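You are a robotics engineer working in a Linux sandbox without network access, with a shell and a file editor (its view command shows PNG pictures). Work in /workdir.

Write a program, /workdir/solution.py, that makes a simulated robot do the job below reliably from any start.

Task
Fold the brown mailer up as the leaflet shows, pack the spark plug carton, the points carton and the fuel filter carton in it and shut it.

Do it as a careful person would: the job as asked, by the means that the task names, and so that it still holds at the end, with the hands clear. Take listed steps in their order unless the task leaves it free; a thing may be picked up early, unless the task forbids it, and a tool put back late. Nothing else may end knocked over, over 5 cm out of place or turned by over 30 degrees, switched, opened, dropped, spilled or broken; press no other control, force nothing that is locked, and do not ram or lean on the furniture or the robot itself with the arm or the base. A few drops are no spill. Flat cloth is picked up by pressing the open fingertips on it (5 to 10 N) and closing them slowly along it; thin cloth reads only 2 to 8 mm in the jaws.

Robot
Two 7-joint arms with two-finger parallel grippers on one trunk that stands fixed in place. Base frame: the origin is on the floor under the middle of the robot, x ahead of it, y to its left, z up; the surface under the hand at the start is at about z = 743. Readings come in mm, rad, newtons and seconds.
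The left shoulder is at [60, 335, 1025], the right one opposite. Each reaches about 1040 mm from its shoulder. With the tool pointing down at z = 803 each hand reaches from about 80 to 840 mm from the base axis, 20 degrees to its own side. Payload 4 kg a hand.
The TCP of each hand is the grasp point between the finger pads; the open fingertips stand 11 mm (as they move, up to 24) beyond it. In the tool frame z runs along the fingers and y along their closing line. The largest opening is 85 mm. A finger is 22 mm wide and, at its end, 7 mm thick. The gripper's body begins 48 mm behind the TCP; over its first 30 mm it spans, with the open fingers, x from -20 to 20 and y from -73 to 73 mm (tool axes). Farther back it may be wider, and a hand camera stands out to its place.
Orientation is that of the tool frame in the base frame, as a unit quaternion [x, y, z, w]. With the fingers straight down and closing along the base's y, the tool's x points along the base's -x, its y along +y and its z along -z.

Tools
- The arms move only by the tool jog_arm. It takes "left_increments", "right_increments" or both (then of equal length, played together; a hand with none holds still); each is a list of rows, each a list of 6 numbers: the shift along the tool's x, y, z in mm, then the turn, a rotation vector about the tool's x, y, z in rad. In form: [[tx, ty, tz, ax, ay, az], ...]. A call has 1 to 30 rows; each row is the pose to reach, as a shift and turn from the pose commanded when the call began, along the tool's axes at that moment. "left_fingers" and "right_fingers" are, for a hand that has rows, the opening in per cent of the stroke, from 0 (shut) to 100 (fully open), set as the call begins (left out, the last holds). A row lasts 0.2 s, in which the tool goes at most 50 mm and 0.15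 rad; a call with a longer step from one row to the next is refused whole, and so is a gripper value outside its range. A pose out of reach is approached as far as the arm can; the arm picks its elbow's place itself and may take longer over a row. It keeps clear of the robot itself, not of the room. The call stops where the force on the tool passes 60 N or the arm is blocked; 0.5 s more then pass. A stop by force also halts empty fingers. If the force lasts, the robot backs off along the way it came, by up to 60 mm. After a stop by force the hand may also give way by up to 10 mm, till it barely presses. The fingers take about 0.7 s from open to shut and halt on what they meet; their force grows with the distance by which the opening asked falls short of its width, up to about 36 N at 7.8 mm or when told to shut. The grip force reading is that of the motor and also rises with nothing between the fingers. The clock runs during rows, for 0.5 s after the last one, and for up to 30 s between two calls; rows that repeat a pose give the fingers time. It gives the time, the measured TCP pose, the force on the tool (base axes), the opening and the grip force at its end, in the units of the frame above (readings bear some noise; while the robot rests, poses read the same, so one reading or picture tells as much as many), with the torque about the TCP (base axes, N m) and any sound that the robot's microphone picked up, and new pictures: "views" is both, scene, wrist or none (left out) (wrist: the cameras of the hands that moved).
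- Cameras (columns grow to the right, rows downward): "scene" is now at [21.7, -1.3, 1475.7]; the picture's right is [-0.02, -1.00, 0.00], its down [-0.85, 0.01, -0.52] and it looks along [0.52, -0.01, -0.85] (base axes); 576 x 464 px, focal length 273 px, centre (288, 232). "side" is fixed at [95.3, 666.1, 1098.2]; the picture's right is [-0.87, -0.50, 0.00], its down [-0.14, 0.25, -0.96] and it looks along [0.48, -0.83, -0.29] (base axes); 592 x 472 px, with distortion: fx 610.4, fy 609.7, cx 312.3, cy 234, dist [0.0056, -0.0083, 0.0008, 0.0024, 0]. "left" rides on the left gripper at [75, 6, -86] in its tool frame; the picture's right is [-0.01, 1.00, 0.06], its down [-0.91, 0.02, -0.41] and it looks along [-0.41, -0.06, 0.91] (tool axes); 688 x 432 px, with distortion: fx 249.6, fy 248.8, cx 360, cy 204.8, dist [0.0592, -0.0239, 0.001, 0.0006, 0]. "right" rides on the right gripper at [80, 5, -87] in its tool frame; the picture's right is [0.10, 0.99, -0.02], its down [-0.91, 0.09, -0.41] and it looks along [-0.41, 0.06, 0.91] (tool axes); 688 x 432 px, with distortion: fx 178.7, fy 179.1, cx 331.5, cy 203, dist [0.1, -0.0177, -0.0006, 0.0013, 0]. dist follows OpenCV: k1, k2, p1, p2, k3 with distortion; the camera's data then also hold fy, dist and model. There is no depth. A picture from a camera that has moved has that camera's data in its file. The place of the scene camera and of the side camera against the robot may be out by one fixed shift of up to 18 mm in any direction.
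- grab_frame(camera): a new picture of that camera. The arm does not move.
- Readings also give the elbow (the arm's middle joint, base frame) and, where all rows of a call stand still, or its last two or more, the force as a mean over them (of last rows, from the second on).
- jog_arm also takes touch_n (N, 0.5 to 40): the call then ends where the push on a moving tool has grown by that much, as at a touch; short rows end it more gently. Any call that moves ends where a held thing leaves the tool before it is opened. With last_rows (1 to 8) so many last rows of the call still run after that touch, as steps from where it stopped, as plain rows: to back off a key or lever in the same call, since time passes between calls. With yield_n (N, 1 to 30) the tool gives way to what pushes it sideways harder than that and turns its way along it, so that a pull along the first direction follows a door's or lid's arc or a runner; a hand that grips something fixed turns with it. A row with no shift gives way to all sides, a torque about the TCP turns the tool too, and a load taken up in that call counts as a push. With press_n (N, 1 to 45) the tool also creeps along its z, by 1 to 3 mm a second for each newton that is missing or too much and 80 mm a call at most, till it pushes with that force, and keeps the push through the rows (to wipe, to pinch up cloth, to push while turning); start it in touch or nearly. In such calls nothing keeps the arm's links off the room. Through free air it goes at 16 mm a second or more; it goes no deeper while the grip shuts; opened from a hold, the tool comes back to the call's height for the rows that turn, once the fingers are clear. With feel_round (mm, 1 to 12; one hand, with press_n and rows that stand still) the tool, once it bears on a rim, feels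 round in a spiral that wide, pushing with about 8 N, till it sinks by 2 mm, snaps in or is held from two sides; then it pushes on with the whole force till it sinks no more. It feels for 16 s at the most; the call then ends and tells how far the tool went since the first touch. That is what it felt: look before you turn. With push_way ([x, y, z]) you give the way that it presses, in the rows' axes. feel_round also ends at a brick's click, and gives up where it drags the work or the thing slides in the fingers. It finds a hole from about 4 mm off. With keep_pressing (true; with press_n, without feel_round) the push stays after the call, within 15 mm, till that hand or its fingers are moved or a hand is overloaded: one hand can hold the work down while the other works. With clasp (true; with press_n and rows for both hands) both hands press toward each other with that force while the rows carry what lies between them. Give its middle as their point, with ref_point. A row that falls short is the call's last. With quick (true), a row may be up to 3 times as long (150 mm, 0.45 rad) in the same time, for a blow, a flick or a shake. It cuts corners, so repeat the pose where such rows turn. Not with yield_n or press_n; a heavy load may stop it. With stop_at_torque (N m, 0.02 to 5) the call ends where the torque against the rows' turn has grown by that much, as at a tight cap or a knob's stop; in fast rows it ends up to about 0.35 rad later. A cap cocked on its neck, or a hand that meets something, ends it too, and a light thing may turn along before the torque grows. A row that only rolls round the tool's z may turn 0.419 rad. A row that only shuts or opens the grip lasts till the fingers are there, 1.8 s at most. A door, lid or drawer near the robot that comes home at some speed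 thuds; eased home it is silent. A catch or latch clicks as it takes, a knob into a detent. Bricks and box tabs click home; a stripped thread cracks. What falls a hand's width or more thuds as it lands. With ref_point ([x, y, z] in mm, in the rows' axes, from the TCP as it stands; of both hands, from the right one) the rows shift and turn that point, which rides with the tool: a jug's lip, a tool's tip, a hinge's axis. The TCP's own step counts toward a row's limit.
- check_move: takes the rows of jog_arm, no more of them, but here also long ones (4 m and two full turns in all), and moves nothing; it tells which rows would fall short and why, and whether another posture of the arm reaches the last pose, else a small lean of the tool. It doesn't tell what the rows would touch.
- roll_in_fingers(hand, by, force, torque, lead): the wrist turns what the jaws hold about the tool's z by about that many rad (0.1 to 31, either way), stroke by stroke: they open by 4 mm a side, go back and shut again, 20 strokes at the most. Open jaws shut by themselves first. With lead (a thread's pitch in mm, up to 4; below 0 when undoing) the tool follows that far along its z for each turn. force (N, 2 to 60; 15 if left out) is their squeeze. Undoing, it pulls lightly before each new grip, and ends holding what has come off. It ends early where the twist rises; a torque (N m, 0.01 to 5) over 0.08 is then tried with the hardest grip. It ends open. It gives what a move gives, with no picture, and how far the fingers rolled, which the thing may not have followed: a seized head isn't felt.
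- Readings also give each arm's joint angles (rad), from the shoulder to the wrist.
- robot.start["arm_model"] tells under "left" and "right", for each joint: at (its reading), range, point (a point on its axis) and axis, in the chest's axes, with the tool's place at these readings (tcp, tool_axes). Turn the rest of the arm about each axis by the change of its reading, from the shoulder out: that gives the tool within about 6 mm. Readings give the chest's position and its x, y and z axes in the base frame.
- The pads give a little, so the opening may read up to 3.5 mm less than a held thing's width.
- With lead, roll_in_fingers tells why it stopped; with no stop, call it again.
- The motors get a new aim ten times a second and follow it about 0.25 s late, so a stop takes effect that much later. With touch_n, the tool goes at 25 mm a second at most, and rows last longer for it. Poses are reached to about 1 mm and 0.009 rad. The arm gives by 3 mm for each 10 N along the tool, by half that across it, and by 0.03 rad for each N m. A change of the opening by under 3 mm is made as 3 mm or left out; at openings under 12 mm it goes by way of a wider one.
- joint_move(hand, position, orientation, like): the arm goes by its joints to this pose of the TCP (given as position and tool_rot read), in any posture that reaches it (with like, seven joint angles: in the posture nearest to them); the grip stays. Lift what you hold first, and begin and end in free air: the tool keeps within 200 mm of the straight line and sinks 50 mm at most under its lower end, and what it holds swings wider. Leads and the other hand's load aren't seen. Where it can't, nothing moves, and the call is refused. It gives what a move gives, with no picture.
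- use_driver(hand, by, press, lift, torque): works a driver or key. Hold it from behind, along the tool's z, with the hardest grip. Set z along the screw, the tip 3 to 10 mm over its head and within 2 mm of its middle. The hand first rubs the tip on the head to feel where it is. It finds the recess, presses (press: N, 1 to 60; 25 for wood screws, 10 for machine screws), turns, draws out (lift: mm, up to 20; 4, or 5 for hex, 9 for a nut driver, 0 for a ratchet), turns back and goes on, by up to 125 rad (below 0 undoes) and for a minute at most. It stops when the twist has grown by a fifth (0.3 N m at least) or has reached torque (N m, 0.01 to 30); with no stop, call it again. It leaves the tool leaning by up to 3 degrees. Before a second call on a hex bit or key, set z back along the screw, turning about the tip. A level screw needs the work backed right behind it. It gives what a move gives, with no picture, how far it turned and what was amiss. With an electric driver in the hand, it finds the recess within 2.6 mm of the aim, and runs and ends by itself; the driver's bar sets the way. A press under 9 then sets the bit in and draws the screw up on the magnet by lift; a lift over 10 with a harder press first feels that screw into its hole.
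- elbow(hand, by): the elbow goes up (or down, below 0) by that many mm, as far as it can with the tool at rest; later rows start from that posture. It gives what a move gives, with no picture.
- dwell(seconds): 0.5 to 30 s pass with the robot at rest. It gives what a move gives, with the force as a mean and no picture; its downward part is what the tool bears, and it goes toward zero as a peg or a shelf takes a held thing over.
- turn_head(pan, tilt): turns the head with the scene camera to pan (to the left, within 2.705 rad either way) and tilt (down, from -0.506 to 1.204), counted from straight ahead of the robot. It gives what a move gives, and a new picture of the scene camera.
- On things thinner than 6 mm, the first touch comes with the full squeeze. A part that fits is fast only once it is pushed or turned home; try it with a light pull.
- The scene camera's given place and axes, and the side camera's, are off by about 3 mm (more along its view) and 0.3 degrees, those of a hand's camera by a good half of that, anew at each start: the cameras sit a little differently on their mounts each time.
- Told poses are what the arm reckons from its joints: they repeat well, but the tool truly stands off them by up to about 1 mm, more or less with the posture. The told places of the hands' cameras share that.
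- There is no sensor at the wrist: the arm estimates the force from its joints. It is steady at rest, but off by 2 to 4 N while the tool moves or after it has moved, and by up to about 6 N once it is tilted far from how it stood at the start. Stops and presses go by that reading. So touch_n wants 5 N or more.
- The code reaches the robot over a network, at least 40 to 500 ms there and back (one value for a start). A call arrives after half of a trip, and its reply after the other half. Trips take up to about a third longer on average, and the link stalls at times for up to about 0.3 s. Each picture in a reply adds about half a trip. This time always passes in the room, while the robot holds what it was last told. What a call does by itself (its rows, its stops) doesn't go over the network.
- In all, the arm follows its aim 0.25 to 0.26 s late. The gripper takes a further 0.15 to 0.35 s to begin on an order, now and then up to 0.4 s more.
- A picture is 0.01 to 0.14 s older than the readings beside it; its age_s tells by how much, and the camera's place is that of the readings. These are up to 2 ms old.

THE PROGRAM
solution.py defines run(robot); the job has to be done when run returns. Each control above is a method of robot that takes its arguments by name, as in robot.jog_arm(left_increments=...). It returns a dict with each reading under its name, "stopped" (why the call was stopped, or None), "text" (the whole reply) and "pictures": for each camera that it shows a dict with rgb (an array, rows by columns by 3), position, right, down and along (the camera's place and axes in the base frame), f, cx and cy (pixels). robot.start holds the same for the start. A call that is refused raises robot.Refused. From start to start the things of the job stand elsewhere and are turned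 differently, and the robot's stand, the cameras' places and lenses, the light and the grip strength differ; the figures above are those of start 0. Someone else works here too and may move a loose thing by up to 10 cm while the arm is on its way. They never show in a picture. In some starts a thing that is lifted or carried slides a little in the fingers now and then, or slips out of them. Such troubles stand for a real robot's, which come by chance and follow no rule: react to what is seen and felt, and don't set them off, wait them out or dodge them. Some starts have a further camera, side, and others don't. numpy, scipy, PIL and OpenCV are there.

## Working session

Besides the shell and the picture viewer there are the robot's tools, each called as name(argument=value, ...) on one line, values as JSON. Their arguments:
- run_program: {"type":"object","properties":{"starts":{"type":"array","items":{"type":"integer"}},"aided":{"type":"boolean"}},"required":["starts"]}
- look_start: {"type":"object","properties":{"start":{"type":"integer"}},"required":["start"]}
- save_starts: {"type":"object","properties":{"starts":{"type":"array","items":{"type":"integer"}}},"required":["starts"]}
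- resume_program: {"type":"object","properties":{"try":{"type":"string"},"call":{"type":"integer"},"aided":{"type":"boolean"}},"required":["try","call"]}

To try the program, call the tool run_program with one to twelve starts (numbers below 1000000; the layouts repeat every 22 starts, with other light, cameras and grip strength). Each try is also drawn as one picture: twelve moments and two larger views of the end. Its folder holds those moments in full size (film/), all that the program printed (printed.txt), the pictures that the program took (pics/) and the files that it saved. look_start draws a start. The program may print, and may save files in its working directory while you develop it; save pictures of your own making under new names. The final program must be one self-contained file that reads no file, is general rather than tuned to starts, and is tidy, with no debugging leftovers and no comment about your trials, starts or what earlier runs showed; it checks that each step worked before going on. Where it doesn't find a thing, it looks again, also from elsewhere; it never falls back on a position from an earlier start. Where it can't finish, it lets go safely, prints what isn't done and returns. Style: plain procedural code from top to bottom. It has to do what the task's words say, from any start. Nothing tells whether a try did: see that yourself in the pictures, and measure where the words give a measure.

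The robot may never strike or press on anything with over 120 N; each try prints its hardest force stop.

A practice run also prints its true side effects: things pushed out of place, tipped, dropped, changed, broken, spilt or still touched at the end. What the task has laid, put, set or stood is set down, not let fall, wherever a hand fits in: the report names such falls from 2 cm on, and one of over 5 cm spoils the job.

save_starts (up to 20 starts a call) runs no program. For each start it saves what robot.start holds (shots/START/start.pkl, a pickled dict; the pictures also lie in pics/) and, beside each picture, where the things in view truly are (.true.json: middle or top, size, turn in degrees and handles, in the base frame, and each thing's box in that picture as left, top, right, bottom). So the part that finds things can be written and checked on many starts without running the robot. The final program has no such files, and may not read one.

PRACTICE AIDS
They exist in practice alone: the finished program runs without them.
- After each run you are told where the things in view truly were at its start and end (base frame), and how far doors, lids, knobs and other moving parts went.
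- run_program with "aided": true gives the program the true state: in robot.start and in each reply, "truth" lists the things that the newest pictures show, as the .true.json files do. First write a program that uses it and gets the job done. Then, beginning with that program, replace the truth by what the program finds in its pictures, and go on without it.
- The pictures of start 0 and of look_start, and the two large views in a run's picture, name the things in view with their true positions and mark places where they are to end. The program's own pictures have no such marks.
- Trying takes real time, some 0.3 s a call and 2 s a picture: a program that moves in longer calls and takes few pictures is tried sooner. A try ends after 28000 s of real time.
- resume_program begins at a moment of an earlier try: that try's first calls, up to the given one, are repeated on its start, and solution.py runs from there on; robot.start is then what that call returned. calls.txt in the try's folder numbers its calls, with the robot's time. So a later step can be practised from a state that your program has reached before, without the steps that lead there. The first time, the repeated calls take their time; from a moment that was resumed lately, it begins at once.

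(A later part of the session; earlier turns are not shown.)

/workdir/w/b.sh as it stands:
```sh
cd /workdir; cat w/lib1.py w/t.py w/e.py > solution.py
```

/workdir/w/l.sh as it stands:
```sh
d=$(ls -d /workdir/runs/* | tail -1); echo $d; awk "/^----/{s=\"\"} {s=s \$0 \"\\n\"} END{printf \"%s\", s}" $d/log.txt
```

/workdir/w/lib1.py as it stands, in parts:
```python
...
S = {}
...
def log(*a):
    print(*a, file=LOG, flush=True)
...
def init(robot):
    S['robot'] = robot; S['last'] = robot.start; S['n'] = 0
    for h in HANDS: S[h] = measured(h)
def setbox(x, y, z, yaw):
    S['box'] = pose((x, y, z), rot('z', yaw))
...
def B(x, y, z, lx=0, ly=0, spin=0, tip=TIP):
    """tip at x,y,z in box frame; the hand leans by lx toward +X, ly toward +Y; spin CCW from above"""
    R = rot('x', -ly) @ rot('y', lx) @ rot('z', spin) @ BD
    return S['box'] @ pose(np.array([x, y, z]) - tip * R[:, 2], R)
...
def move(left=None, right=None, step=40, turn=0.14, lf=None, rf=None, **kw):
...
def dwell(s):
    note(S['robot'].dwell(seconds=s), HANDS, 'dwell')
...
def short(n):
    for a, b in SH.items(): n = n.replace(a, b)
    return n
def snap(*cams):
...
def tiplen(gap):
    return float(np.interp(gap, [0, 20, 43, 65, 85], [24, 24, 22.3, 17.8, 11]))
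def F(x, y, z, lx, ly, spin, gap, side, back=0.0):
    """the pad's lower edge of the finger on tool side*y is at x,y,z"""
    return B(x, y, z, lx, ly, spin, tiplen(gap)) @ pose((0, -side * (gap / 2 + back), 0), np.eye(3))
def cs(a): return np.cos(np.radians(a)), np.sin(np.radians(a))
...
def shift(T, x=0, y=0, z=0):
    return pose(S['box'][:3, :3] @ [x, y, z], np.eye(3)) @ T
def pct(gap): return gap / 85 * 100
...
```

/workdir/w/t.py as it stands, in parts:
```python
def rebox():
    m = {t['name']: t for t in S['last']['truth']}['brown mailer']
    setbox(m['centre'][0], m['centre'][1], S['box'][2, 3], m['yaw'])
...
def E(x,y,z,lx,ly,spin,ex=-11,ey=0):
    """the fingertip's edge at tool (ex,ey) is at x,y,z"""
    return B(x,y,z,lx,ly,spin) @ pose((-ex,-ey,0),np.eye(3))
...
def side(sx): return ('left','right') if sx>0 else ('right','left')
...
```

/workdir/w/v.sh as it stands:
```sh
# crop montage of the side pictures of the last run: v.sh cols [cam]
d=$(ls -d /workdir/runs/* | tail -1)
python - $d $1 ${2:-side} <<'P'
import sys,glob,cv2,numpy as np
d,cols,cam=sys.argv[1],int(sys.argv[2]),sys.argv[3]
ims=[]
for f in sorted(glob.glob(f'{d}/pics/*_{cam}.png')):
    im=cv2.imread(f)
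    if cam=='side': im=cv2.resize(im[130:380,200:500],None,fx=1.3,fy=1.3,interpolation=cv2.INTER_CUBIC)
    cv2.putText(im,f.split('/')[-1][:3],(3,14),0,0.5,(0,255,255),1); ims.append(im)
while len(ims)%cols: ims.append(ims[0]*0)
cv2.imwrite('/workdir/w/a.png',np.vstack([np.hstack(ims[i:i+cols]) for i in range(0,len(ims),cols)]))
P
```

```bash
cd /workdir && sh w/l.sh
```

```text
/workdir/runs/030_start4
1  l(90,-0,84) F(0.6,-2.3,3.1) g20  [535,31,737 y92 t0] back=81 front=86 Lbe=92 Lfe=91 Rbe=91 Rfe=92 Rinner=58 Router=83 Rtop=10
2  l(91,-0,76) F(1.0,-2.3,2.6) g20  [535,31,737 y92 t0] Rinner=73 Router=79 Rtop=12
3  l(91,-0,70) F(0.8,-3.1,2.1) g20  [535,31,737 y92 t0] Rinner=84 Router=78
4  l(91,0,67) F(1.7,0.5,7.0) g20  [535,31,737 y92 t0] Rinner=91
5  l(92,0,65) F(3.0,3.2,15.3) g21  [535,31,737 y92 t0] Rinner=102 Router=76 Rtop=14
6  l(93,0,64) F(4.7,6.2,25.2) g21  [535,31,737 y92 t0] Rbe=89
7  l(94,-0,63) F(6.1,9.4,39.3) g22  [535,31,737 y92 t0] Rbe=86 Router=74
8  l(91,-0,61) F(4.1,11.9,51.0) g23  [535,31,737 y92 t0] Rbe=92 Rinner=42 Router=70 Rtop=69
9  l(91,-1,62) F(0.6,-2.0,0.5) g19 stops so far: 1, the hardest at 68 N | stopped in row 3 (left hand): the force on the tool passed its limit at 68 N (the readings are from after the stop); the commanded pose is now the measured one [535,30,737 y92 t0] back=83 Rinner=61 Router=67 Rtop=53
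    11 side scene [535,30,737 y92 t0] Rinner=65 Router=65 Rtop=50
```

```bash
cd /workdir && cat > w/e.py <<'E'
def run(robot):
    init(robot); setbox(0,0,736,0); rebox()
    sx=1; h,o=side(sx); k='lf'
    L=lambda x,z,lx,g: F(sx*x,0,z,sx*lx,0,0,g,sx,7)
    A=lambda a,lx,g,r=88: L(98.2+r*cs(a)[0],1.5+r*cs(a)[1],lx,g)
    g=21
    C=lambda x,z,g: B(sx*x,0,z,0,0,0,tiplen(g))
    move(**{h:[A(68,5,g,76),A(80,0,g,73)],k:pct(g)},step=12)
    for x,z in ((95,74),(88,69),(82,65),(77,60),(74,54),(74,46),(74,36),(74,22)):
        move(**{h:L(x,z,0,g)},step=5)
    snap('side','left')
    for g in (14,9,4):
        move(**{h:C(min(101-g/2,94.8),22,g),k:pct(g)},step=3)
    snap('side','right')
    move(**{h:S[h],k:pct(22)}); move(**{h:shift(S[h],z=60)}); snap('side','left','right')
E
sh w/b.sh
```

```text
(no output)
```

resume_program(try="029_start4", call=109, aided=true)

```text
start 4: the program ran to its end; ended at 234 s after 11 calls; force stops 1, the hardest at 66 N; side effects: spares box is still touched; spares box right inner is still touched; picture: runs/031_start4/film.png
truly, at the start (base frame, mm): brown mailer middle [565.0, 68.0, 737.0], turned 99.0 degrees; spark plug carton middle [593.0, -357.0, 748.0], turned 99.0 degrees; brown mailer inside top [561.0, 67.0, 739.0], turned 99.0 degrees; points carton middle [671.0, 442.0, 748.0], turned 66.0 degrees; fuel filter carton middle [680.0, -217.0, 748.0], turned -134.0 degrees; brown mailer right wall top middle [540.0, 225.0, 737.0], turned to 0.0 degrees (shut 90.0, open 0.0); brown mailer right inner wall middle [535.0, 257.0, 737.0], turned to 0.0 degrees (shut 90.0, open 0.0); brown mailer right back ear middle [463.0, 173.0, 737.0], turned to 0.0 degrees (shut 90.0, open 0.0); brown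 mailer right outer wall middle [545.0, 193.0, 737.0], turned to -0.0 degrees (shut 90.0, open 0.0); brown mailer left inner wall middle [595.0, -122.0, 737.0], turned to 0.0 degrees (shut 90.0, open 0.0); brown mailer right lid wing middle [380.0, 148.0, 737.0], turned to 0.0 degrees (shut 90.0, open 0.0); brown mailer right front ear middle [629.0, 199.0, 737.0], turned to -0.0 degrees (shut 90.0, open 0.0); brown mailer left wall top middle [590.0, -90.0, 737.0], turned to 0.0 degrees (shut 90.0, open 0.0); brown mailer back wall middle [480.0, 54.0, 737.0], turned to -0.0 degrees (shut 90.0, open 0.0); brown mailer left outer wall middle [585.0, -58.0, 737.0], turned to -0.0 degrees (shut 90.0, open 0.0); brown mailer lid middle [397.0, 41.0, 737.0], turned to -0.0 degrees (shut 90.0, open 0.0)
truly, at the end (base frame, mm): brown mailer middle [535.0, 30.0, 737.0], turned 92.0 degrees; spark plug carton middle [593.0, -357.0, 748.0], turned 99.0 degrees; brown mailer inside top [531.0, 30.0, 739.0], turned 92.0 degrees; points carton middle [671.0, 442.0, 748.0], turned 66.0 degrees; fuel filter carton middle [680.0, -217.0, 748.0], turned -134.0 degrees; brown mailer right inner wall middle [533.0, 121.0, 795.0], turned to 53.9 degrees (shut 90.0, open 0.0); brown mailer right wall top middle [532.0, 152.0, 792.0], turned to 61.7 degrees (shut 90.0, open 0.0); brown mailer right outer wall middle [532.0, 141.0, 764.0], turned to 64.3 degrees (shut 90.0, open 0.0); brown mailer left back ear middle [504.0, -65.0, 767.0], turned to 91.5 degrees (shut 90.0, open 0.0); brown mailer left front ear middle [571.0, -63.0, 767.0], turned to 91.4 degrees (shut 90.0, open 0.0); brown mailer right front ear middle [566.0, 125.0, 767.0], turned to 92.1 degrees (shut 90.0,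 open 0.0); brown mailer right back ear middle [498.0, 119.0, 767.0], turned to 101.1 degrees (shut 90.0, open 0.0); brown mailer front wall middle [594.0, 32.0, 766.0], turned to 85.9 degrees (shut 90.0, open 0.0); brown mailer back wall middle [476.0, 29.0, 766.0], turned to 84.8 degrees (shut 90.0, open 0.0); brown mailer left outer wall middle [539.0, -97.0, 737.0], turned to 0.0 degrees (shut 90.0, open 0.0); brown mailer right lid wing middle [432.0, 136.0, 835.0], turned to 0.0 degrees (shut 90.0, open 0.0)
truly, parts that move: brown mailer right wall top turns from 90 (shut) to 0 (open) degrees: 0 at the start, 0 to 78.1 on the way, 61.7 at the end; brown mailer right inner wall turns from 90 (shut) to 0 (open) degrees: 0 at the start, 0 to 101.6 on the way, 53.9 at the end; brown mailer right back ear turns from 90 (shut) to 0 (open) degrees: 0 at the start, 0 to 101.2 on the way, 101.1 at the end; brown mailer right outer wall turns from 90 (shut) to 0 (open) degrees: -0 at the start, -0 to 75.6 on the way, 64.3 at the end; brown mailer left inner wall turns from 90 (shut) to 0 (open) degrees: 0 at the start, 0 to 0 on the way, 0 at the end; brown mailer right lid wing turns from 90 (shut) to 0 (open) degrees: 0 at the start, 0 to 0 on the way, 0 at the end; brown mailer right front ear turns from 90 (shut) to 0 (open) degrees: -0 at the start, -0 to 92.1 on the way, 92.1 at the end; brown mailer left wall top turns from 90 (shut) to 0 (open) degrees: 0 at the start, 0 to 0 on the way, 0 at the end
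```

```bash
cd /workdir && sh w/l.sh
```

```text
/workdir/runs/031_start4
1  l(128,-0,74) F(1.1,-3.7,2.1) g21  [535,31,737 y92 t0] back=81 front=86 Lbe=92 Lfe=91 Rbe=91 Rfe=92 Rinner=78 Router=50 Rtop=13
2  l(112,0,74) F(1.8,-2.7,1.7) g21  [535,31,737 y92 t0] Rinner=82 Router=62
3  l(104,-0,69) F(0.8,-0.8,2.5) g21  [535,31,737 y92 t0] Rinner=91 Router=67
4  l(99,-0,65) F(1.0,-2.0,2.0) g21  [535,31,737 y92 t0] Rinner=96 Router=71
5  l(95,-0,65) F(3.7,-0.1,9.9) g22  [535,31,737 y92 t0] Router=74 Rtop=12
6  l(93,-0,65) F(4.8,2.2,19.6) g22  [535,31,737 y92 t0] Rbe=92 Rinner=102 Router=76 Rtop=14
7  l(93,-1,64) F(7.3,6.6,34.5) g23  [535,31,737 y92 t0] Rbe=90 Router=74
8  l(89,-1,61) F(3.3,11.3,47.0) g25  [535,31,737 y92 t0] back=83 Rbe=100 Rinner=30 Router=72 Rtop=78
9  l(87,-0,61) F(1.0,0.3,5.3) g20 stops so far: 1, the hardest at 66 N | stopped in row 3 (left hand): the force on the tool passed its limit at 66 N (the readings are from after the stop); the commanded pose is now the measured one [535,30,737 y92 t0] back=85 Rinner=52 Router=65 Rtop=63
    11 side scene [535,30,737 y92 t0] Rbe=101 Rinner=54 Rtop=62
```

```bash
cd /workdir && cat > w/e.py <<'E'
def run(robot):
    init(robot); setbox(0,0,736,0); rebox()
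    sx=1; h,o=side(sx); k='lf'
    L=lambda x,z,lx,g: F(sx*x,0,z,sx*lx,0,0,g,sx,7)
    A=lambda a,lx,g,r=88: L(98.2+r*cs(a)[0],1.5+r*cs(a)[1],lx,g)
    g=21
    C=lambda x,z,g: B(sx*x,0,z,0,0,0,tiplen(g))
    move(**{h:[A(75,5,g,90),A(90,0,g,92),A(105,0,g,92),A(114,0,g,92)],k:pct(g)},step=12)
    move(**{h:[A(90,0,g,92),A(65,15,g,92),A(42,25,g,88)]},step=15)
    move(**{h:[A(38,25,g,72)]},step=15)
    move(**{h:[A(55,20,g,72),A(70,12,g,72)]},step=12)
    for x,z in ((110,73),(95,74),(88,69),(82,65),(77,60),(74,54),(74,46),(74,36),(74,22)):
        move(**{h:L(x,z,0,g)},step=5)
    snap('side','left')
    for g in (14,9,4):
        move(**{h:C(min(101-g/2,94.8),22,g),k:pct(g)},step=3)
    snap('side','right')
    move(**{h:S[h],k:pct(22)}); move(**{h:shift(S[h],z=60)}); snap('side','left','right')
E
sh w/b.sh
```

```text
(no output)
```

resume_program(try="029_start4", call=109, aided=true)

```text
start 4: the program ran to its end; ended at 243 s after 14 calls; force stops 0; side effects: spares box is still touched; spares box right side is still touched; spares box right inner is still touched; picture: runs/032_start4/film.png
truly, at the start (base frame, mm): brown mailer middle [565.0, 68.0, 737.0], turned 99.0 degrees; spark plug carton middle [593.0, -357.0, 748.0], turned 99.0 degrees; brown mailer inside top [561.0, 67.0, 739.0], turned 99.0 degrees; points carton middle [671.0, 442.0, 748.0], turned 66.0 degrees; fuel filter carton middle [680.0, -217.0, 748.0], turned -134.0 degrees; brown mailer right wall top middle [540.0, 225.0, 737.0], turned to 0.0 degrees (shut 90.0, open 0.0); brown mailer right inner wall middle [535.0, 257.0, 737.0], turned to 0.0 degrees (shut 90.0, open 0.0); brown mailer right back ear middle [463.0, 173.0, 737.0], turned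 to 0.0 degrees (shut 90.0, open 0.0); brown mailer right outer wall middle [545.0, 193.0, 737.0], turned to -0.0 degrees (shut 90.0, open 0.0); brown mailer left inner wall middle [595.0, -122.0, 737.0], turned to 0.0 degrees (shut 90.0, open 0.0); brown mailer right lid wing middle [380.0, 148.0, 737.0], turned to 0.0 degrees (shut 90.0, open 0.0); brown mailer right front ear middle [629.0, 199.0, 737.0], turned to -0.0 degrees (shut 90.0, open 0.0); brown mailer left wall top middle [590.0, -90.0, 737.0], turned to 0.0 degrees (shut 90.0, open 0.0); brown mailer back wall middle [480.0, 54.0, 737.0], turned to -0.0 degrees (shut 90.0, open 0.0); brown mailer left outer wall middle [585.0, -58.0, 737.0], turned to -0.0 degrees (shut 90.0, open 0.0); brown mailer lid middle [397.0, 41.0, 737.0], turned to -0.0 degrees (shut 90.0, open 0.0)
truly, at the end (base frame, mm): brown mailer middle [535.0, 31.0, 737.0], turned 92.0 degrees; spark plug carton middle [593.0, -357.0, 748.0], turned 99.0 degrees; brown mailer inside top [531.0, 31.0, 739.0], turned 92.0 degrees; points carton middle [671.0, 442.0, 748.0], turned 66.0 degrees; fuel filter carton middle [680.0, -217.0, 748.0], turned -134.0 degrees; brown mailer right wall top middle [533.0, 128.0, 799.0], turned to 9.8 degrees (shut 90.0, open 0.0); brown mailer right inner wall middle [533.0, 99.0, 803.0], turned to 77.9 degrees (shut 90.0, open 0.0); brown mailer right outer wall middle [532.0, 129.0, 767.0], turned to 90.1 degrees (shut 90.0, open 0.0); brown mailer right front ear middle [566.0, 126.0, 767.0], turned to 92.1 degrees (shut 90.0, open 0.0); brown mailer right back ear middle [497.0, 124.0, 768.0], turned to 90.6 degrees (shut 90.0, open 0.0); brown mailer left front ear middle [572.0, -63.0,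 767.0], turned to 91.4 degrees (shut 90.0, open 0.0); brown mailer left back ear middle [502.0, -65.0, 768.0], turned to 91.5 degrees (shut 90.0, open 0.0); brown mailer front wall middle [594.0, 32.0, 766.0], turned to 85.9 degrees (shut 90.0, open 0.0); brown mailer back wall middle [474.0, 29.0, 766.0], turned to 81.4 degrees (shut 90.0, open 0.0); brown mailer left outer wall middle [539.0, -97.0, 737.0], turned to 0.0 degrees (shut 90.0, open 0.0); brown mailer right lid wing middle [426.0, 136.0, 832.0], turned to 0.0 degrees (shut 90.0, open 0.0)
truly, parts that move: brown mailer right wall top turns from 90 (shut) to 0 (open) degrees: 0 at the start, 0 to 11.1 on the way, 9.8 at the end; brown mailer right inner wall turns from 90 (shut) to 0 (open) degrees: 0 at the start, 0 to 77.9 on the way, 77.9 at the end; brown mailer right back ear turns from 90 (shut) to 0 (open) degrees: 0 at the start, 0 to 90.9 on the way, 90.6 at the end; brown mailer right outer wall turns from 90 (shut) to 0 (open) degrees: -0 at the start, -0 to 90.5 on the way, 90.1 at the end; brown mailer left inner wall turns from 90 (shut) to 0 (open) degrees: 0 at the start, 0 to 0 on the way, 0 at the end; brown mailer right lid wing turns from 90 (shut) to 0 (open) degrees: 0 at the start, 0 to 0 on the way, 0 at the end; brown mailer right front ear turns from 90 (shut) to 0 (open) degrees: -0 at the start, -0 to 92.1 on the way, 92.1 at the end; brown mailer left wall top turns from 90 (shut) to 0 (open) degrees: 0 at the start, 0 to 0.1 on the way, 0.1 at the end
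```

```bash
cd /workdir && sh w/l.sh
```

```text
/workdir/runs/032_start4
1  l(78,-0,85) F(1.2,-0.8,0.8) g21  [535,31,737 y92 t0] back=81 front=86 Lbe=92 Lfe=91 Rbe=91 Rfe=92 Rinner=53 Router=90 Rtop=9
2  l(179,0,53) F(-0.0,-0.4,1.1) g21  [535,31,737 y92 t0] Rinner=31 Router=44 Rtop=1
3  l(171,-1,39) F(2.7,-1.0,1.7) g21  [535,31,737 y92 t0] Rinner=45 Router=37 Rtop=4
4  l(140,-1,66) F(1.4,-0.1,-0.2) g21  [535,31,737 y92 t0] Rinner=34 Router=68 Rtop=3
5  l(127,-1,73) F(1.0,-1.1,1.0) g21  [535,31,737 y92 t0] Router=79
6  l(113,-1,74) F(0.6,-1.3,-0.8) g21  [535,31,737 y92 t0] Router=89
7  l(106,-1,71) F(1.5,-1.0,4.2) g21  [535,31,737 y92 t0] Rinner=44 Router=90 Rtop=8
8  l(98,-1,68) F(0.4,-0.0,6.2) g23  [535,31,737 y92 t0] Rinner=52 Rtop=10
9  l(93,-1,63) F(0.3,-0.6,6.7) g25  [535,31,737 y92 t0] Rinner=63 Router=89 Rtop=11
10  l(90,-1,59) F(0.2,-1.2,9.7) g26  [535,31,737 y92 t0] Rinner=69
11  l(90,-2,51) F(0.7,-2.2,10.5) g28  [535,31,737 y92 t0] Router=90 Rtop=8
12  l(89,-3,42) F(0.6,-0.9,3.4) g33 stopped in row 3 (left hand): the held thing left the tool; the commanded pose is now the measured one [535,31,737 y92 t0] Rinner=78 Rtop=10
    14 side scene [535,31,737 y92 t0] 
```

```bash
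cd /workdir && ls runs/032_start4/pics runs/032_start4/film; sh w/v.sh 1; python - <<'P'
import cv2,glob,numpy as np
d=sorted(glob.glob('/workdir/runs/*'))[-1]
a=cv2.imread(sorted(glob.glob(d+'/pics/*side.png'))[-1])[200:340,240:400]
b=cv2.imread(sorted(glob.glob(d+'/pics/*scene.png'))[-1])[185:255,220:300]
cv2.imwrite('/workdir/w/a.png',np.hstack([cv2.resize(a,None,fx=3,fy=3,interpolation=cv2.INTER_CUBIC),cv2.resize(b,None,fx=6,fy=6,interpolation=cv2.INTER_CUBIC)]))
P
```

```text
runs/032_start4/film:
00_223s.png
01_223s.png
02_236s.png
03_236s.png
04_236s.png
05_236s.png
06_243s.png
07_243s.png
08_243s.png
09_243s.png
10_243s.png
11_243s.png

runs/032_start4/pics:
142_side.json
142_side.png
156_side.json
156_side.png
157_scene.json
157_scene.png
```

View /workdir/w/a.png

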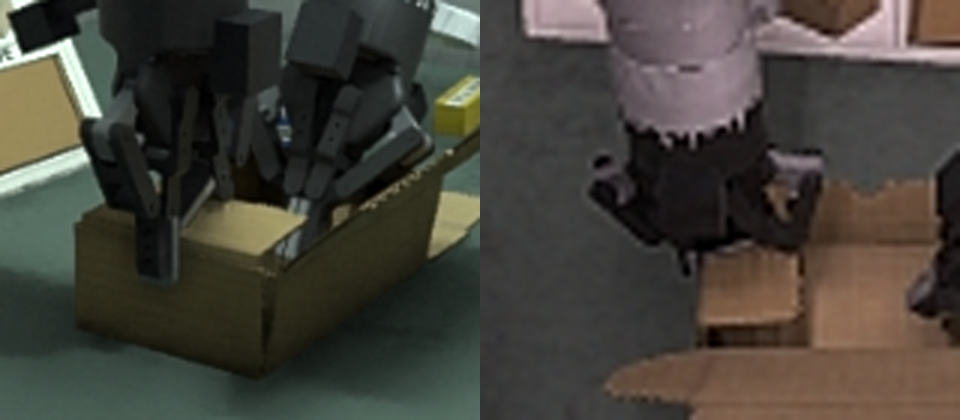

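```bash
cd /workdir
cat > w/e.py <<'E'
def run(robot):
    init(robot); setbox(0,0,736,0); rebox()
    sx=1; h,o=side(sx); k='lf'
    L=lambda x,z,lx=0: E(sx*x,0,z,sx*lx,0,90*sx)
    A=lambda a,lx,r=77: L(98.2+r*cs(a)[0],1.5+r*cs(a)[1],lx)
    move(**{h:[L(195,50),L(228,35,20),L(228,18,42)]})
    move(**{h:L(174,17,42)},step=10)
    move(**{h:[A(25,40),A(40,35)]},step=10)
    move(**{h:[A(55,25),A(70,15),A(85,5)]},step=10)
    for x,z in ((91,77),(84,72),(79,67),(74,62),(69,58),(64,54),(61,50)):
        move(**{h:L(x,z)},step=4)
    snap('side')
    move(**{h:[L(70,75),L(110,100),L(140,110)]},step=15)
    snap('side')
E
sh w/b.sh
```

```text
(no output)
```

resume_program(try="029_start4", call=104, aided=true)

```text
start 4: the program ran to its end; ended at 232 s after 14 calls; force stops 0; side effects: spares box is still touched; picture: runs/033_start4/film.png
truly, at the start (base frame, mm): brown mailer middle [565.0, 68.0, 737.0], turned 99.0 degrees; spark plug carton middle [593.0, -357.0, 748.0], turned 99.0 degrees; brown mailer inside top [561.0, 67.0, 739.0], turned 99.0 degrees; points carton middle [671.0, 442.0, 748.0], turned 66.0 degrees; fuel filter carton middle [680.0, -217.0, 748.0], turned -134.0 degrees; brown mailer right wall top middle [540.0, 225.0, 737.0], turned to 0.0 degrees (shut 90.0, open 0.0); brown mailer right inner wall middle [535.0, 257.0, 737.0], turned to 0.0 degrees (shut 90.0, open 0.0); brown mailer right back ear middle [463.0, 173.0, 737.0], turned to 0.0 degrees (shut 90.0, open 0.0); brown mailer right outer wall middle [545.0, 193.0, 737.0], turned to -0.0 degrees (shut 90.0, open 0.0); brown mailer left inner wall middle [595.0, -122.0, 737.0], turned to 0.0 degrees (shut 90.0, open 0.0); brown mailer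 right lid wing middle [380.0, 148.0, 737.0], turned to 0.0 degrees (shut 90.0, open 0.0); brown mailer right front ear middle [629.0, 199.0, 737.0], turned to -0.0 degrees (shut 90.0, open 0.0); brown mailer left wall top middle [590.0, -90.0, 737.0], turned to 0.0 degrees (shut 90.0, open 0.0); brown mailer back wall middle [480.0, 54.0, 737.0], turned to -0.0 degrees (shut 90.0, open 0.0); brown mailer left outer wall middle [585.0, -58.0, 737.0], turned to -0.0 degrees (shut 90.0, open 0.0); brown mailer lid middle [397.0, 41.0, 737.0], turned to -0.0 degrees (shut 90.0, open 0.0)
truly, at the end (base frame, mm): brown mailer middle [535.0, 31.0, 737.0], turned 92.0 degrees; spark plug carton middle [593.0, -357.0, 748.0], turned 99.0 degrees; brown mailer inside top [531.0, 31.0, 739.0], turned 92.0 degrees; points carton middle [671.0, 442.0, 748.0], turned 66.0 degrees; fuel filter carton middle [680.0, -217.0, 748.0], turned -134.0 degrees; brown mailer left front ear middle [572.0, -62.0, 767.0], turned to 91.4 degrees (shut 90.0, open 0.0); brown mailer left back ear middle [501.0, -64.0, 768.0], turned to 91.5 degrees (shut 90.0, open 0.0); brown mailer right inner wall middle [531.0, 149.0, 813.0], turned to 34.6 degrees (shut 90.0, open 0.0); brown mailer front wall middle [594.0, 33.0, 766.0], turned to 84.9 degrees (shut 90.0, open 0.0); brown mailer back wall middle [474.0, 29.0, 766.0], turned to 81.4 degrees (shut 90.0, open 0.0); brown mailer right wall top middle [531.0, 165.0, 786.0], turned to 39.1 degrees (shut 90.0, open 0.0); brown mailer left outer wall middle [538.0, -97.0, 737.0], turned to 0.0 degrees (shut 90.0, open 0.0); brown mailer right outer wall middle [531.0, 147.0, 760.0], turned to 51.2 degrees (shut 90.0, open 0.0); brown mailer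 left wall top middle [539.0, -129.0, 737.0], turned to 0.1 degrees (shut 90.0, open 0.0); brown mailer right lid wing middle [425.0, 136.0, 833.0], turned to 0.0 degrees (shut 90.0, open 0.0); brown mailer right back ear middle [496.0, 124.0, 768.0], turned to 90.6 degrees (shut 90.0, open 0.0)
truly, parts that move: brown mailer right wall top turns from 90 (shut) to 0 (open) degrees: 0 at the start, 0 to 76.1 on the way, 39.1 at the end; brown mailer right inner wall turns from 90 (shut) to 0 (open) degrees: 0 at the start, 0 to 69.5 on the way, 34.6 at the end; brown mailer right back ear turns from 90 (shut) to 0 (open) degrees: 0 at the start, 0 to 106.2 on the way, 90.6 at the end; brown mailer right outer wall turns from 90 (shut) to 0 (open) degrees: -0 at the start, -0 to 92.6 on the way, 51.2 at the end; brown mailer left inner wall turns from 90 (shut) to 0 (open) degrees: 0 at the start, 0 to 0 on the way, 0 at the end; brown mailer right lid wing turns from 90 (shut) to 0 (open) degrees: 0 at the start, 0 to 0 on the way, 0 at the end; brown mailer right front ear turns from 90 (shut) to 0 (open) degrees: -0 at the start, -0 to 128.9 on the way, 128.9 at the end; brown mailer left wall top turns from 90 (shut) to 0 (open) degrees: 0 at the start, 0 to 0.1 on the way, 0.1 at the end
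```

```bash
cd /workdir && sh w/l.sh
```

```text
/workdir/runs/033_start4
1  l(236,1,11) F(2.1,-0.9,0.8) g0 EL393  [535,31,737 y92 t0] back=81 front=86 Lbe=92 Lfe=91 Lwing=1 lid=-39 Rinner=31
2  l(183,-0,9) F(4.2,-0.8,0.9) g0 EL365  [535,31,737 y92 t0] Rbe=91 Rfe=92 Rinner=41 Router=3 Rtop=4
3  l(166,-0,45) F(3.1,-2.6,-0.4) g0  [535,31,737 y92 t0] Rinner=45 Router=30 Rtop=7
4  l(116,-0,78) F(1.1,-0.6,1.2) g0  [535,31,737 y92 t0] Rinner=47 Router=74
5  l(102,-0,78) F(1.2,-1.6,2.6) g0  [535,31,737 y92 t0] Rinner=49 Router=84
6  l(94,-0,75) F(-0.3,-2.2,4.9) g0  [535,31,737 y92 t0] Rinner=57 Router=88 Rtop=10
7  l(89,-0,69) F(0.8,-1.7,5.4) g0  [535,31,737 y92 t0] Rinner=70 Router=90 Rtop=14
8  l(87,-0,67) F(5.1,0.1,10.5) g0  [535,31,737 y92 t0] Rbe=98 Rfe=110 Rinner=64 Router=92 Rtop=26
9  l(83,-0,64) F(6.1,0.8,11.4) g0  [535,31,737 y92 t0] front=85 Rbe=104 Rfe=122 Rinner=42 Rtop=57
10  l(80,-1,62) F(9.9,2.6,17.3) g0  [535,31,737 y92 t0] Rbe=106 Rfe=125 Rinner=24 Router=92 Rtop=75
11  l(79,-2,62) F(12.6,5.1,23.5) g0  [535,31,737 y92 t0] Rfe=129 Rinner=21 Rtop=76
    12 side [535,31,737 y92 t0] 
13  l(151,-0,110) F(-0.3,-0.3,0.7) g0  [535,31,737 y92 t0] Rbe=91 Rinner=35 Router=51 Rtop=39
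    14 side [535,31,737 y92 t0] 
```

```bash
cd /workdir && cat > w/z.py <<'P'
import cv2,glob,numpy as np,sys
# z.py cam x0 x1 y0 y1 scale [n last] : crops of the last run's pictures
d=sorted(glob.glob('/workdir/runs/*'))[-1]
cam=sys.argv[1]; x0,x1,y0,y1=map(int,sys.argv[2:6]); s=float(sys.argv[6]); n=int(sys.argv[7]) if len(sys.argv)>7 else 1
ims=[cv2.resize(cv2.imread(f)[y0:y1,x0:x1],None,fx=s,fy=s,interpolation=cv2.INTER_CUBIC) for f in sorted(glob.glob(d+f'/pics/*{cam}.png'))[-n:]]
cv2.imwrite('/workdir/w/a.png',np.hstack(ims))
P
python w/z.py side 230 390 215 345 3 2
```

```text
(no output)
```

View /workdir/w/a.png

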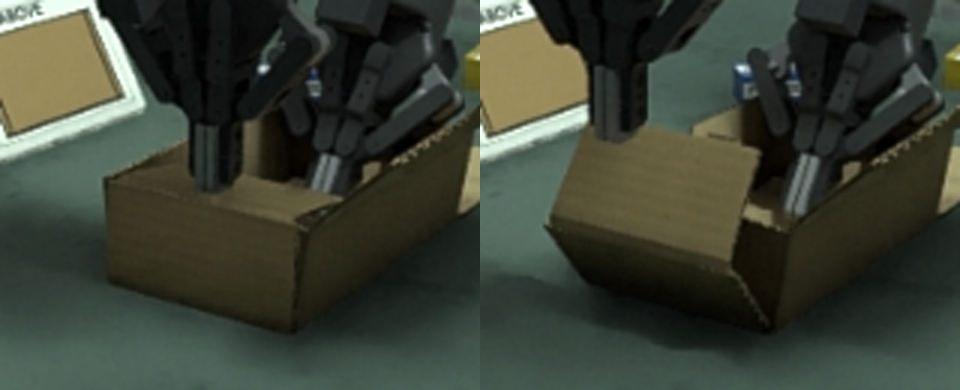

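```bash
cd /workdir && cat > w/e.py <<'E'
def run(robot):
    init(robot); setbox(0,0,736,0); rebox()
    move(B(150,0,140,0,0,0)); move(B(135,0,130,0,0,-60)); snap('left'); dwell(5); snap('left')
E
sh w/b.sh
```

```text
(no output)
```

resume_program(try="033_start4", call=118, aided=true)

```text
start 4: the program ran to its end; ended at 244 s after 5 calls; force stops 0; side effects: spares box is still touched; picture: runs/034_start4/film.png
truly, at the start (base frame, mm): brown mailer middle [565.0, 68.0, 737.0], turned 99.0 degrees; spark plug carton middle [593.0, -357.0, 748.0], turned 99.0 degrees; brown mailer inside top [561.0, 67.0, 739.0], turned 99.0 degrees; points carton middle [671.0, 442.0, 748.0], turned 66.0 degrees; fuel filter carton middle [680.0, -217.0, 748.0], turned -134.0 degrees; brown mailer right wall top middle [540.0, 225.0, 737.0], turned to 0.0 degrees (shut 90.0, open 0.0); brown mailer right inner wall middle [535.0, 257.0, 737.0], turned to 0.0 degrees (shut 90.0, open 0.0); brown mailer right back ear middle [463.0, 173.0, 737.0], turned to 0.0 degrees (shut 90.0, open 0.0); brown mailer right outer wall middle [545.0, 193.0, 737.0], turned to -0.0 degrees (shut 90.0, open 0.0); brown mailer left inner wall middle [595.0, -122.0, 737.0], turned to 0.0 degrees (shut 90.0, open 0.0); brown mailer right lid wing middle [380.0, 148.0, 737.0], turned to 0.0 degrees (shut 90.0, open 0.0); brown mailer right front ear middle [629.0, 199.0, 737.0], turned to -0.0 degrees (shut 90.0, open 0.0); brown mailer left wall top middle [590.0, -90.0, 737.0], turned to 0.0 degrees (shut 90.0, open 0.0); brown mailer back wall middle [480.0, 54.0, 737.0], turned to -0.0 degrees (shut 90.0, open 0.0); brown mailer left outer wall middle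 [585.0, -58.0, 737.0], turned to -0.0 degrees (shut 90.0, open 0.0); brown mailer lid middle [397.0, 41.0, 737.0], turned to -0.0 degrees (shut 90.0, open 0.0)
truly, at the end (base frame, mm): brown mailer middle [535.0, 31.0, 737.0], turned 92.0 degrees; spark plug carton middle [593.0, -357.0, 748.0], turned 99.0 degrees; brown mailer inside top [531.0, 31.0, 739.0], turned 92.0 degrees; points carton middle [671.0, 442.0, 748.0], turned 66.0 degrees; fuel filter carton middle [680.0, -217.0, 748.0], turned -134.0 degrees; brown mailer left front ear middle [572.0, -62.0, 767.0], turned to 91.4 degrees (shut 90.0, open 0.0); brown mailer left back ear middle [501.0, -64.0, 768.0], turned to 91.5 degrees (shut 90.0, open 0.0); brown mailer front wall middle [594.0, 33.0, 766.0], turned to 84.9 degrees (shut 90.0, open 0.0); brown mailer back wall middle [474.0, 29.0, 766.0], turned to 81.4 degrees (shut 90.0, open 0.0); brown mailer right inner wall middle [531.0, 149.0, 813.0], turned to 34.6 degrees (shut 90.0, open 0.0); brown mailer left outer wall middle [538.0, -97.0, 737.0], turned to 0.0 degrees (shut 90.0, open 0.0); brown mailer right wall top middle [531.0, 166.0, 786.0], turned to 39.1 degrees (shut 90.0, open 0.0); brown mailer left wall top middle [539.0, -129.0, 737.0], turned to 0.1 degrees (shut 90.0, open 0.0); brown mailer right lid wing middle [425.0, 136.0, 833.0], turned to 0.0 degrees (shut 90.0, open 0.0); brown mailer right outer wall middle [531.0, 147.0, 760.0], turned to 51.2 degrees (shut 90.0, open 0.0); brown mailer lid middle [429.0, 28.0, 832.0], turned to -38.8 degrees (shut 90.0, open 0.0)
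truly, parts that move: brown mailer right wall top turns from 90 (shut) to 0 (open) degrees: 0 at the start, 0 to 76.1 on the way, 39.1 at the end; brown mailer right inner wall turns from 90 (shut) to 0 (open) degrees: 0 at the start, 0 to 69.5 on the way, 34.6 at the end; brown mailer right back ear turns from 90 (shut) to 0 (open) degrees: 0 at the start, 0 to 106.2 on the way, 90.6 at the end; brown mailer right outer wall turns from 90 (shut) to 0 (open) degrees: -0 at the start, -0 to 92.6 on the way, 51.2 at the end; brown mailer left inner wall turns from 90 (shut) to 0 (open) degrees: 0 at the start, 0 to 0 on the way, 0 at the end; brown mailer right lid wing turns from 90 (shut) to 0 (open) degrees: 0 at the start, 0 to 0 on the way, 0 at the end; brown mailer right front ear turns from 90 (shut) to 0 (open) degrees: -0 at the start, -0 to 128.9 on the way, 128.9 at the end; brown mailer left wall top turns from 90 (shut) to 0 (open) degrees: 0 at the start, 0 to 0.1 on the way, 0.1 at the end
```

```bash
cd /workdir && sh w/l.sh; python w/z.py left 150 550 0 330 2.2 1
```

```text
/workdir/runs/034_start4
1  l(150,-1,140) F(-0.4,-1.7,-0.4) g0  [535,31,737 y92 t0] back=81 front=85 Lbe=92 Lfe=91 lid=-39 Rinner=35 Rtop=39
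2  l(136,-0,130) F(0.0,-2.0,1.0) g0  [535,31,737 y92 t0] Rbe=91 Router=51
    3 left [535,31,737 y92 t0] 
4 dwell l(135,-1,130) F(-0.2,-1.7,0.9) g0 r(-31,-0,8) F(-6.3,-0.3,34.7) g0  [535,31,737 y92 t0] 
    5 left [535,31,737 y92 t0] 
```

View /workdir/w/a.png

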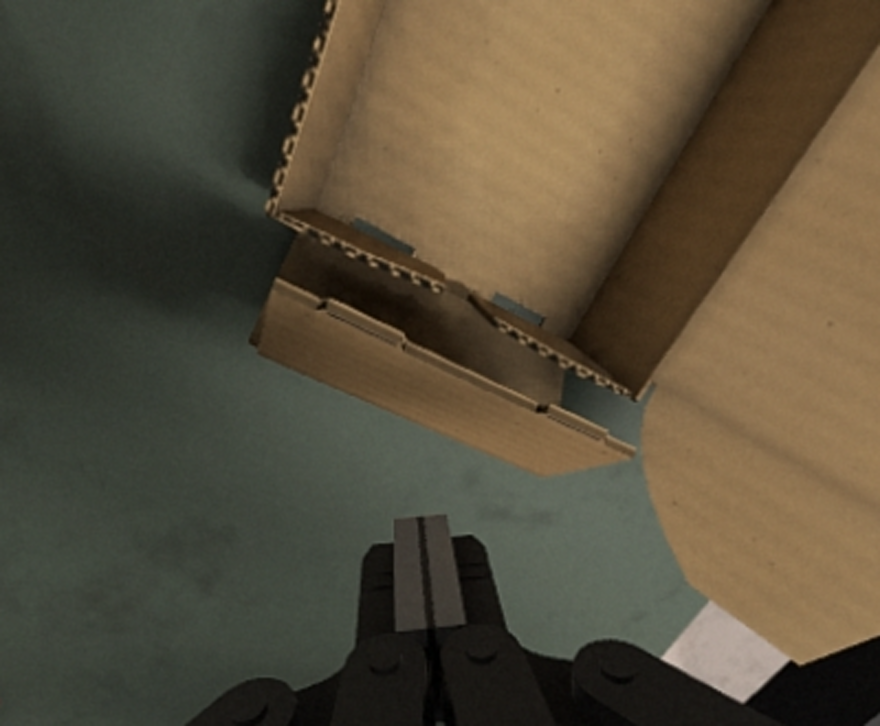

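```bash
cd /workdir && cat > w/e.py <<'E'
def run(robot):
    init(robot); setbox(0,0,736,0); rebox()
    for T in (B(150,20,90,0,0,-20),B(150,-10,90,0,10,10),B(130,-90,60,0,-10,-60),B(100,-100,40,0,-25,0)):
        move(T); T=snap('left'); log([short(n) for n in T], T.get('brown mailer right front ear'))
E
sh w/b.sh
```

```text
(no output)
```

resume_program(try="033_start4", call=118, aided=true)

```text
start 4: the program ran to its end; ended at 243 s after 9 calls; force stops 0; side effects: spares box is still touched; picture: runs/035_start4/film.png
truly, at the start (base frame, mm): brown mailer middle [565.0, 68.0, 737.0], turned 99.0 degrees; spark plug carton middle [593.0, -357.0, 748.0], turned 99.0 degrees; brown mailer inside top [561.0, 67.0, 739.0], turned 99.0 degrees; points carton middle [671.0, 442.0, 748.0], turned 66.0 degrees; fuel filter carton middle [680.0, -217.0, 748.0], turned -134.0 degrees; brown mailer right wall top middle [540.0, 225.0, 737.0], turned to 0.0 degrees (shut 90.0, open 0.0); brown mailer right inner wall middle [535.0, 257.0, 737.0], turned to 0.0 degrees (shut 90.0, open 0.0); brown mailer right back ear middle [463.0, 173.0, 737.0], turned to 0.0 degrees (shut 90.0, open 0.0); brown mailer right outer wall middle [545.0, 193.0, 737.0], turned to -0.0 degrees (shut 90.0, open 0.0); brown mailer left inner wall middle [595.0, -122.0, 737.0], turned to 0.0 degrees (shut 90.0, open 0.0); brown mailer right lid wing middle [380.0, 148.0, 737.0], turned to 0.0 degrees (shut 90.0, open 0.0); brown mailer right front ear middle [629.0, 199.0, 737.0], turned to -0.0 degrees (shut 90.0, open 0.0); brown mailer left wall top middle [590.0, -90.0, 737.0], turned to 0.0 degrees (shut 90.0, open 0.0); brown mailer back wall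 middle [480.0, 54.0, 737.0], turned to -0.0 degrees (shut 90.0, open 0.0); brown mailer left outer wall middle [585.0, -58.0, 737.0], turned to -0.0 degrees (shut 90.0, open 0.0); brown mailer lid middle [397.0, 41.0, 737.0], turned to -0.0 degrees (shut 90.0, open 0.0)
truly, at the end (base frame, mm): brown mailer middle [535.0, 31.0, 737.0], turned 92.0 degrees; spark plug carton middle [593.0, -357.0, 748.0], turned 99.0 degrees; brown mailer inside top [531.0, 31.0, 739.0], turned 92.0 degrees; points carton middle [671.0, 442.0, 748.0], turned 66.0 degrees; fuel filter carton middle [680.0, -217.0, 748.0], turned -134.0 degrees; brown mailer left front ear middle [572.0, -62.0, 767.0], turned to 91.4 degrees (shut 90.0, open 0.0); brown mailer left back ear middle [501.0, -64.0, 768.0], turned to 91.5 degrees (shut 90.0, open 0.0); brown mailer front wall middle [594.0, 33.0, 766.0], turned to 84.9 degrees (shut 90.0, open 0.0); brown mailer back wall middle [474.0, 29.0, 766.0], turned to 81.4 degrees (shut 90.0, open 0.0); brown mailer right front ear middle [566.0, 126.0, 767.0], turned to 92.2 degrees (shut 90.0, open 0.0); brown mailer left outer wall middle [538.0, -97.0, 737.0], turned to 0.0 degrees (shut 90.0, open 0.0); brown mailer right inner wall middle [531.0, 149.0, 813.0], turned to 34.6 degrees (shut 90.0, open 0.0); brown mailer right wall top middle [531.0, 165.0, 786.0], turned to 39.1 degrees (shut 90.0, open 0.0); brown mailer right outer wall middle [531.0, 147.0, 760.0], turned to 51.2 degrees (shut 90.0, open 0.0); brown mailer left wall top middle [539.0, -129.0, 737.0], turned to 0.1 degrees (shut 90.0, open 0.0); brown mailer lid middle [429.0, 28.0, 832.0], turned to -38.8 degrees (shut 90.0, open 0.0)
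truly, parts that move: brown mailer right wall top turns from 90 (shut) to 0 (open) degrees: 0 at the start, 0 to 39.1 on the way, 39.1 at the end; brown mailer right inner wall turns from 90 (shut) to 0 (open) degrees: 0 at the start, 0 to 34.6 on the way, 34.6 at the end; brown mailer right back ear turns from 90 (shut) to 0 (open) degrees: 0 at the start, 0 to 90.6 on the way, 90.6 at the end; brown mailer right outer wall turns from 90 (shut) to 0 (open) degrees: -0 at the start, -0 to 51.2 on the way, 51.2 at the end; brown mailer left inner wall turns from 90 (shut) to 0 (open) degrees: 0 at the start, 0 to 0 on the way, 0 at the end; brown mailer right lid wing turns from 90 (shut) to 0 (open) degrees: 0 at the start, 0 to 0 on the way, 0 at the end; brown mailer right front ear turns from 90 (shut) to 0 (open) degrees: -0 at the start, -0 to 92.2 on the way, 92.2 at the end; brown mailer left wall top turns from 90 (shut) to 0 (open) degrees: 0 at the start, 0 to 0.1 on the way, 0.1 at the end
```

```bash
cd /workdir && sh w/l.sh; python w/z.py left 150 550 0 330 0.9 4
```

```text
/workdir/runs/035_start4
1  l(150,19,90) F(0.6,-1.2,0.5) g0  [535,31,737 y92 t0] back=81 front=85 Lbe=92 Lfe=91 Rbe=91 Rfe=92 Rinner=35 Router=51 Rtop=39
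    2 left [535,31,737 y92 t0] 
['brown mailer', 'spark plug carton', 'inside', 'points carton', 'fuel filter carton', 'Rinner', 'Lfe', 'Lbe', 'Rtop', 'front', 'back', 'Louter', 'Rwing', 'Router', 'Rbe', 'Rfe'] {'name': 'brown mailer right front ear', 'centre': [566.0, 126.0, 767.0], 'handles': [[546.0, 124.0, 765.0]], 'moves': 'turns', 'axis': [0.09, 0.0, 1.0], 'pivot': [591.0, 127.0, 767.0], 'now': 92.2, 'shut_open': [90.0, 0.0]}
3  l(151,-11,90) F(1.5,-2.1,-0.3) g0  [535,31,737 y92 t0] 
    4 left [535,31,737 y92 t0] 
['brown mailer', 'spark plug carton', 'inside', 'points carton', 'fuel filter carton', 'Rinner', 'Lfe', 'Lbe', 'Rtop', 'front', 'back', 'Louter', 'Router', 'Rfe', 'Rbe', 'Ltop'] {'name': 'brown mailer right front ear', 'centre': [566.0, 126.0, 767.0], 'handles': [[546.0, 124.0, 765.0]], 'moves': 'turns', 'axis': [0.09, 0.0, 1.0], 'pivot': [591.0, 127.0, 767.0], 'now': 92.2, 'shut_open': [90.0, 0.0]}
5  l(131,-90,59) F(-1.0,-0.3,0.5) g0  [535,31,737 y92 t0] lid=-39
    6 left [535,31,737 y92 t0] 
['brown mailer', 'spark plug carton', 'inside', 'points carton', 'fuel filter carton', 'Lfe', 'Lbe', 'front', 'back', 'Rfe', 'Louter', 'Rinner', 'Rtop', 'Router', 'Ltop', 'lid'] {'name': 'brown mailer right front ear', 'centre': [566.0, 126.0, 767.0], 'handles': [[546.0, 124.0, 765.0]], 'moves': 'turns', 'axis': [0.09, 0.0, 1.0], 'pivot': [591.0, 127.0, 767.0], 'now': 92.2, 'shut_open': [90.0, 0.0]}
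7  l(102,-99,41) F(-0.4,-1.5,0.2) g0 left hand SHORT: row 8 (row 8: the arm is stretched; short by 3.0 mm and 0.07 rad) [535,31,737 y92 t0] 
    9 side scene [535,31,737 y92 t0] 
```

View /workdir/w/a.png

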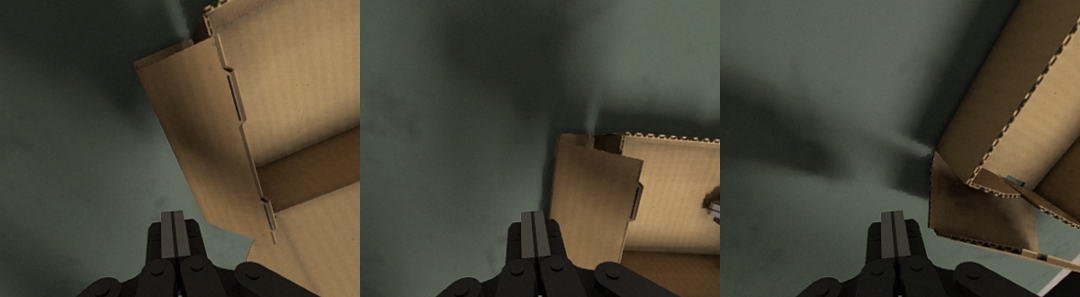

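```bash
cd /workdir && cat > w/e.py <<'E'
def run(robot):
    init(robot); setbox(0,0,736,0); rebox()
    sx=1; h,o=side(sx); k='lf'
    L=lambda x,z,lx,g: F(sx*x,0,z,sx*lx,0,0,g,sx,7)
    g=48
    C=lambda z,g: B(sx*min(100.5-g/2,94.8),0,z,0,0,0,tiplen(g))
    move(**{h:[L(150,110,20,g),L(135,75,20,g)],k:pct(g)})
    move(**{h:[L(115,80,15,g),L(90,85,5,g)]},step=10)
    for x,z in ((70,80),(58,70),(52,58),(48,46)):
        move(**{h:L(x,z,0,g)},step=6)
    snap('left')
    for z,g in ((43,38),(41,28),(37,20),(27,15),(22,10),(22,4)):
        move(**{h:C(z,g),k:pct(g)},step=3)
    snap('left','right')
    move(**{h:S[h],k:pct(22)}); move(**{h:shift(S[h],z=60)}); snap('side','left','right')
E
sh w/b.sh
```

```text
(no output)
```

resume_program(try="033_start4", call=118, aided=true)

```text
start 4: the program ran to its end; ended at 249 s after 12 calls; force stops 0; side effects: spares box is still touched; spares box right side is still touched; spares box right inner is still touched; picture: runs/036_start4/film.png
truly, at the start (base frame, mm): brown mailer middle [565.0, 68.0, 737.0], turned 99.0 degrees; spark plug carton middle [593.0, -357.0, 748.0], turned 99.0 degrees; brown mailer inside top [561.0, 67.0, 739.0], turned 99.0 degrees; points carton middle [671.0, 442.0, 748.0], turned 66.0 degrees; fuel filter carton middle [680.0, -217.0, 748.0], turned -134.0 degrees; brown mailer right wall top middle [540.0, 225.0, 737.0], turned to 0.0 degrees (shut 90.0, open 0.0); brown mailer right inner wall middle [535.0, 257.0, 737.0], turned to 0.0 degrees (shut 90.0, open 0.0); brown mailer right back ear middle [463.0, 173.0, 737.0], turned to 0.0 degrees (shut 90.0, open 0.0); brown mailer right outer wall middle [545.0, 193.0, 737.0], turned to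 -0.0 degrees (shut 90.0, open 0.0); brown mailer left inner wall middle [595.0, -122.0, 737.0], turned to 0.0 degrees (shut 90.0, open 0.0); brown mailer right lid wing middle [380.0, 148.0, 737.0], turned to 0.0 degrees (shut 90.0, open 0.0); brown mailer right front ear middle [629.0, 199.0, 737.0], turned to -0.0 degrees (shut 90.0, open 0.0); brown mailer left wall top middle [590.0, -90.0, 737.0], turned to 0.0 degrees (shut 90.0, open 0.0); brown mailer back wall middle [480.0, 54.0, 737.0], turned to -0.0 degrees (shut 90.0, open 0.0); brown mailer left outer wall middle [585.0, -58.0, 737.0], turned to -0.0 degrees (shut 90.0, open 0.0); brown mailer lid middle [397.0, 41.0, 737.0], turned to -0.0 degrees (shut 90.0, open 0.0)
truly, at the end (base frame, mm): brown mailer middle [535.0, 32.0, 737.0], turned 92.0 degrees; spark plug carton middle [593.0, -357.0, 748.0], turned 99.0 degrees; brown mailer inside top [531.0, 32.0, 739.0], turned 92.0 degrees; points carton middle [671.0, 442.0, 748.0], turned 66.0 degrees; fuel filter carton middle [680.0, -217.0, 748.0], turned -134.0 degrees; brown mailer right wall top middle [532.0, 128.0, 796.0], turned to 73.6 degrees (shut 90.0, open 0.0); brown mailer right inner wall middle [532.0, 112.0, 772.0], turned to 80.9 degrees (shut 90.0, open 0.0); brown mailer right outer wall middle [532.0, 131.0, 767.0], turned to 88.7 degrees (shut 90.0, open 0.0); brown mailer right front ear middle [566.0, 128.0, 767.0], turned to 90.3 degrees (shut 90.0, open 0.0); brown mailer right back ear middle [496.0, 126.0, 768.0], turned to 89.7 degrees (shut 90.0, open 0.0); brown mailer left front ear middle [572.0, -61.0, 767.0], turned to 91.4 degrees (shut 90.0, open 0.0); brown mailer left back ear middle [502.0, -63.0, 768.0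], turned to 91.5 degrees (shut 90.0, open 0.0); brown mailer front wall middle [594.0, 34.0, 766.0], turned to 84.9 degrees (shut 90.0, open 0.0); brown mailer back wall middle [474.0, 30.0, 766.0], turned to 81.6 degrees (shut 90.0, open 0.0); brown mailer left outer wall middle [538.0, -96.0, 737.0], turned to 0.0 degrees (shut 90.0, open 0.0); brown mailer right lid wing middle [425.0, 137.0, 833.0], turned to 0.0 degrees (shut 90.0, open 0.0)
truly, parts that move: brown mailer right wall top turns from 90 (shut) to 0 (open) degrees: 0 at the start, 0 to 73.6 on the way, 73.6 at the end; brown mailer right inner wall turns from 90 (shut) to 0 (open) degrees: 0 at the start, 0 to 81.5 on the way, 80.9 at the end; brown mailer right back ear turns from 90 (shut) to 0 (open) degrees: 0 at the start, 0 to 90.6 on the way, 89.7 at the end; brown mailer right outer wall turns from 90 (shut) to 0 (open) degrees: -0 at the start, -0 to 88.7 on the way, 88.7 at the end; brown mailer left inner wall turns from 90 (shut) to 0 (open) degrees: 0 at the start, 0 to 0 on the way, 0 at the end; brown mailer right lid wing turns from 90 (shut) to 0 (open) degrees: 0 at the start, 0 to 0 on the way, 0 at the end; brown mailer right front ear turns from 90 (shut) to 0 (open) degrees: -0 at the start, -0 to 92.2 on the way, 90.3 at the end; brown mailer left wall top turns from 90 (shut) to 0 (open) degrees: 0 at the start, 0 to 0.1 on the way, 0.1 at the end
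```

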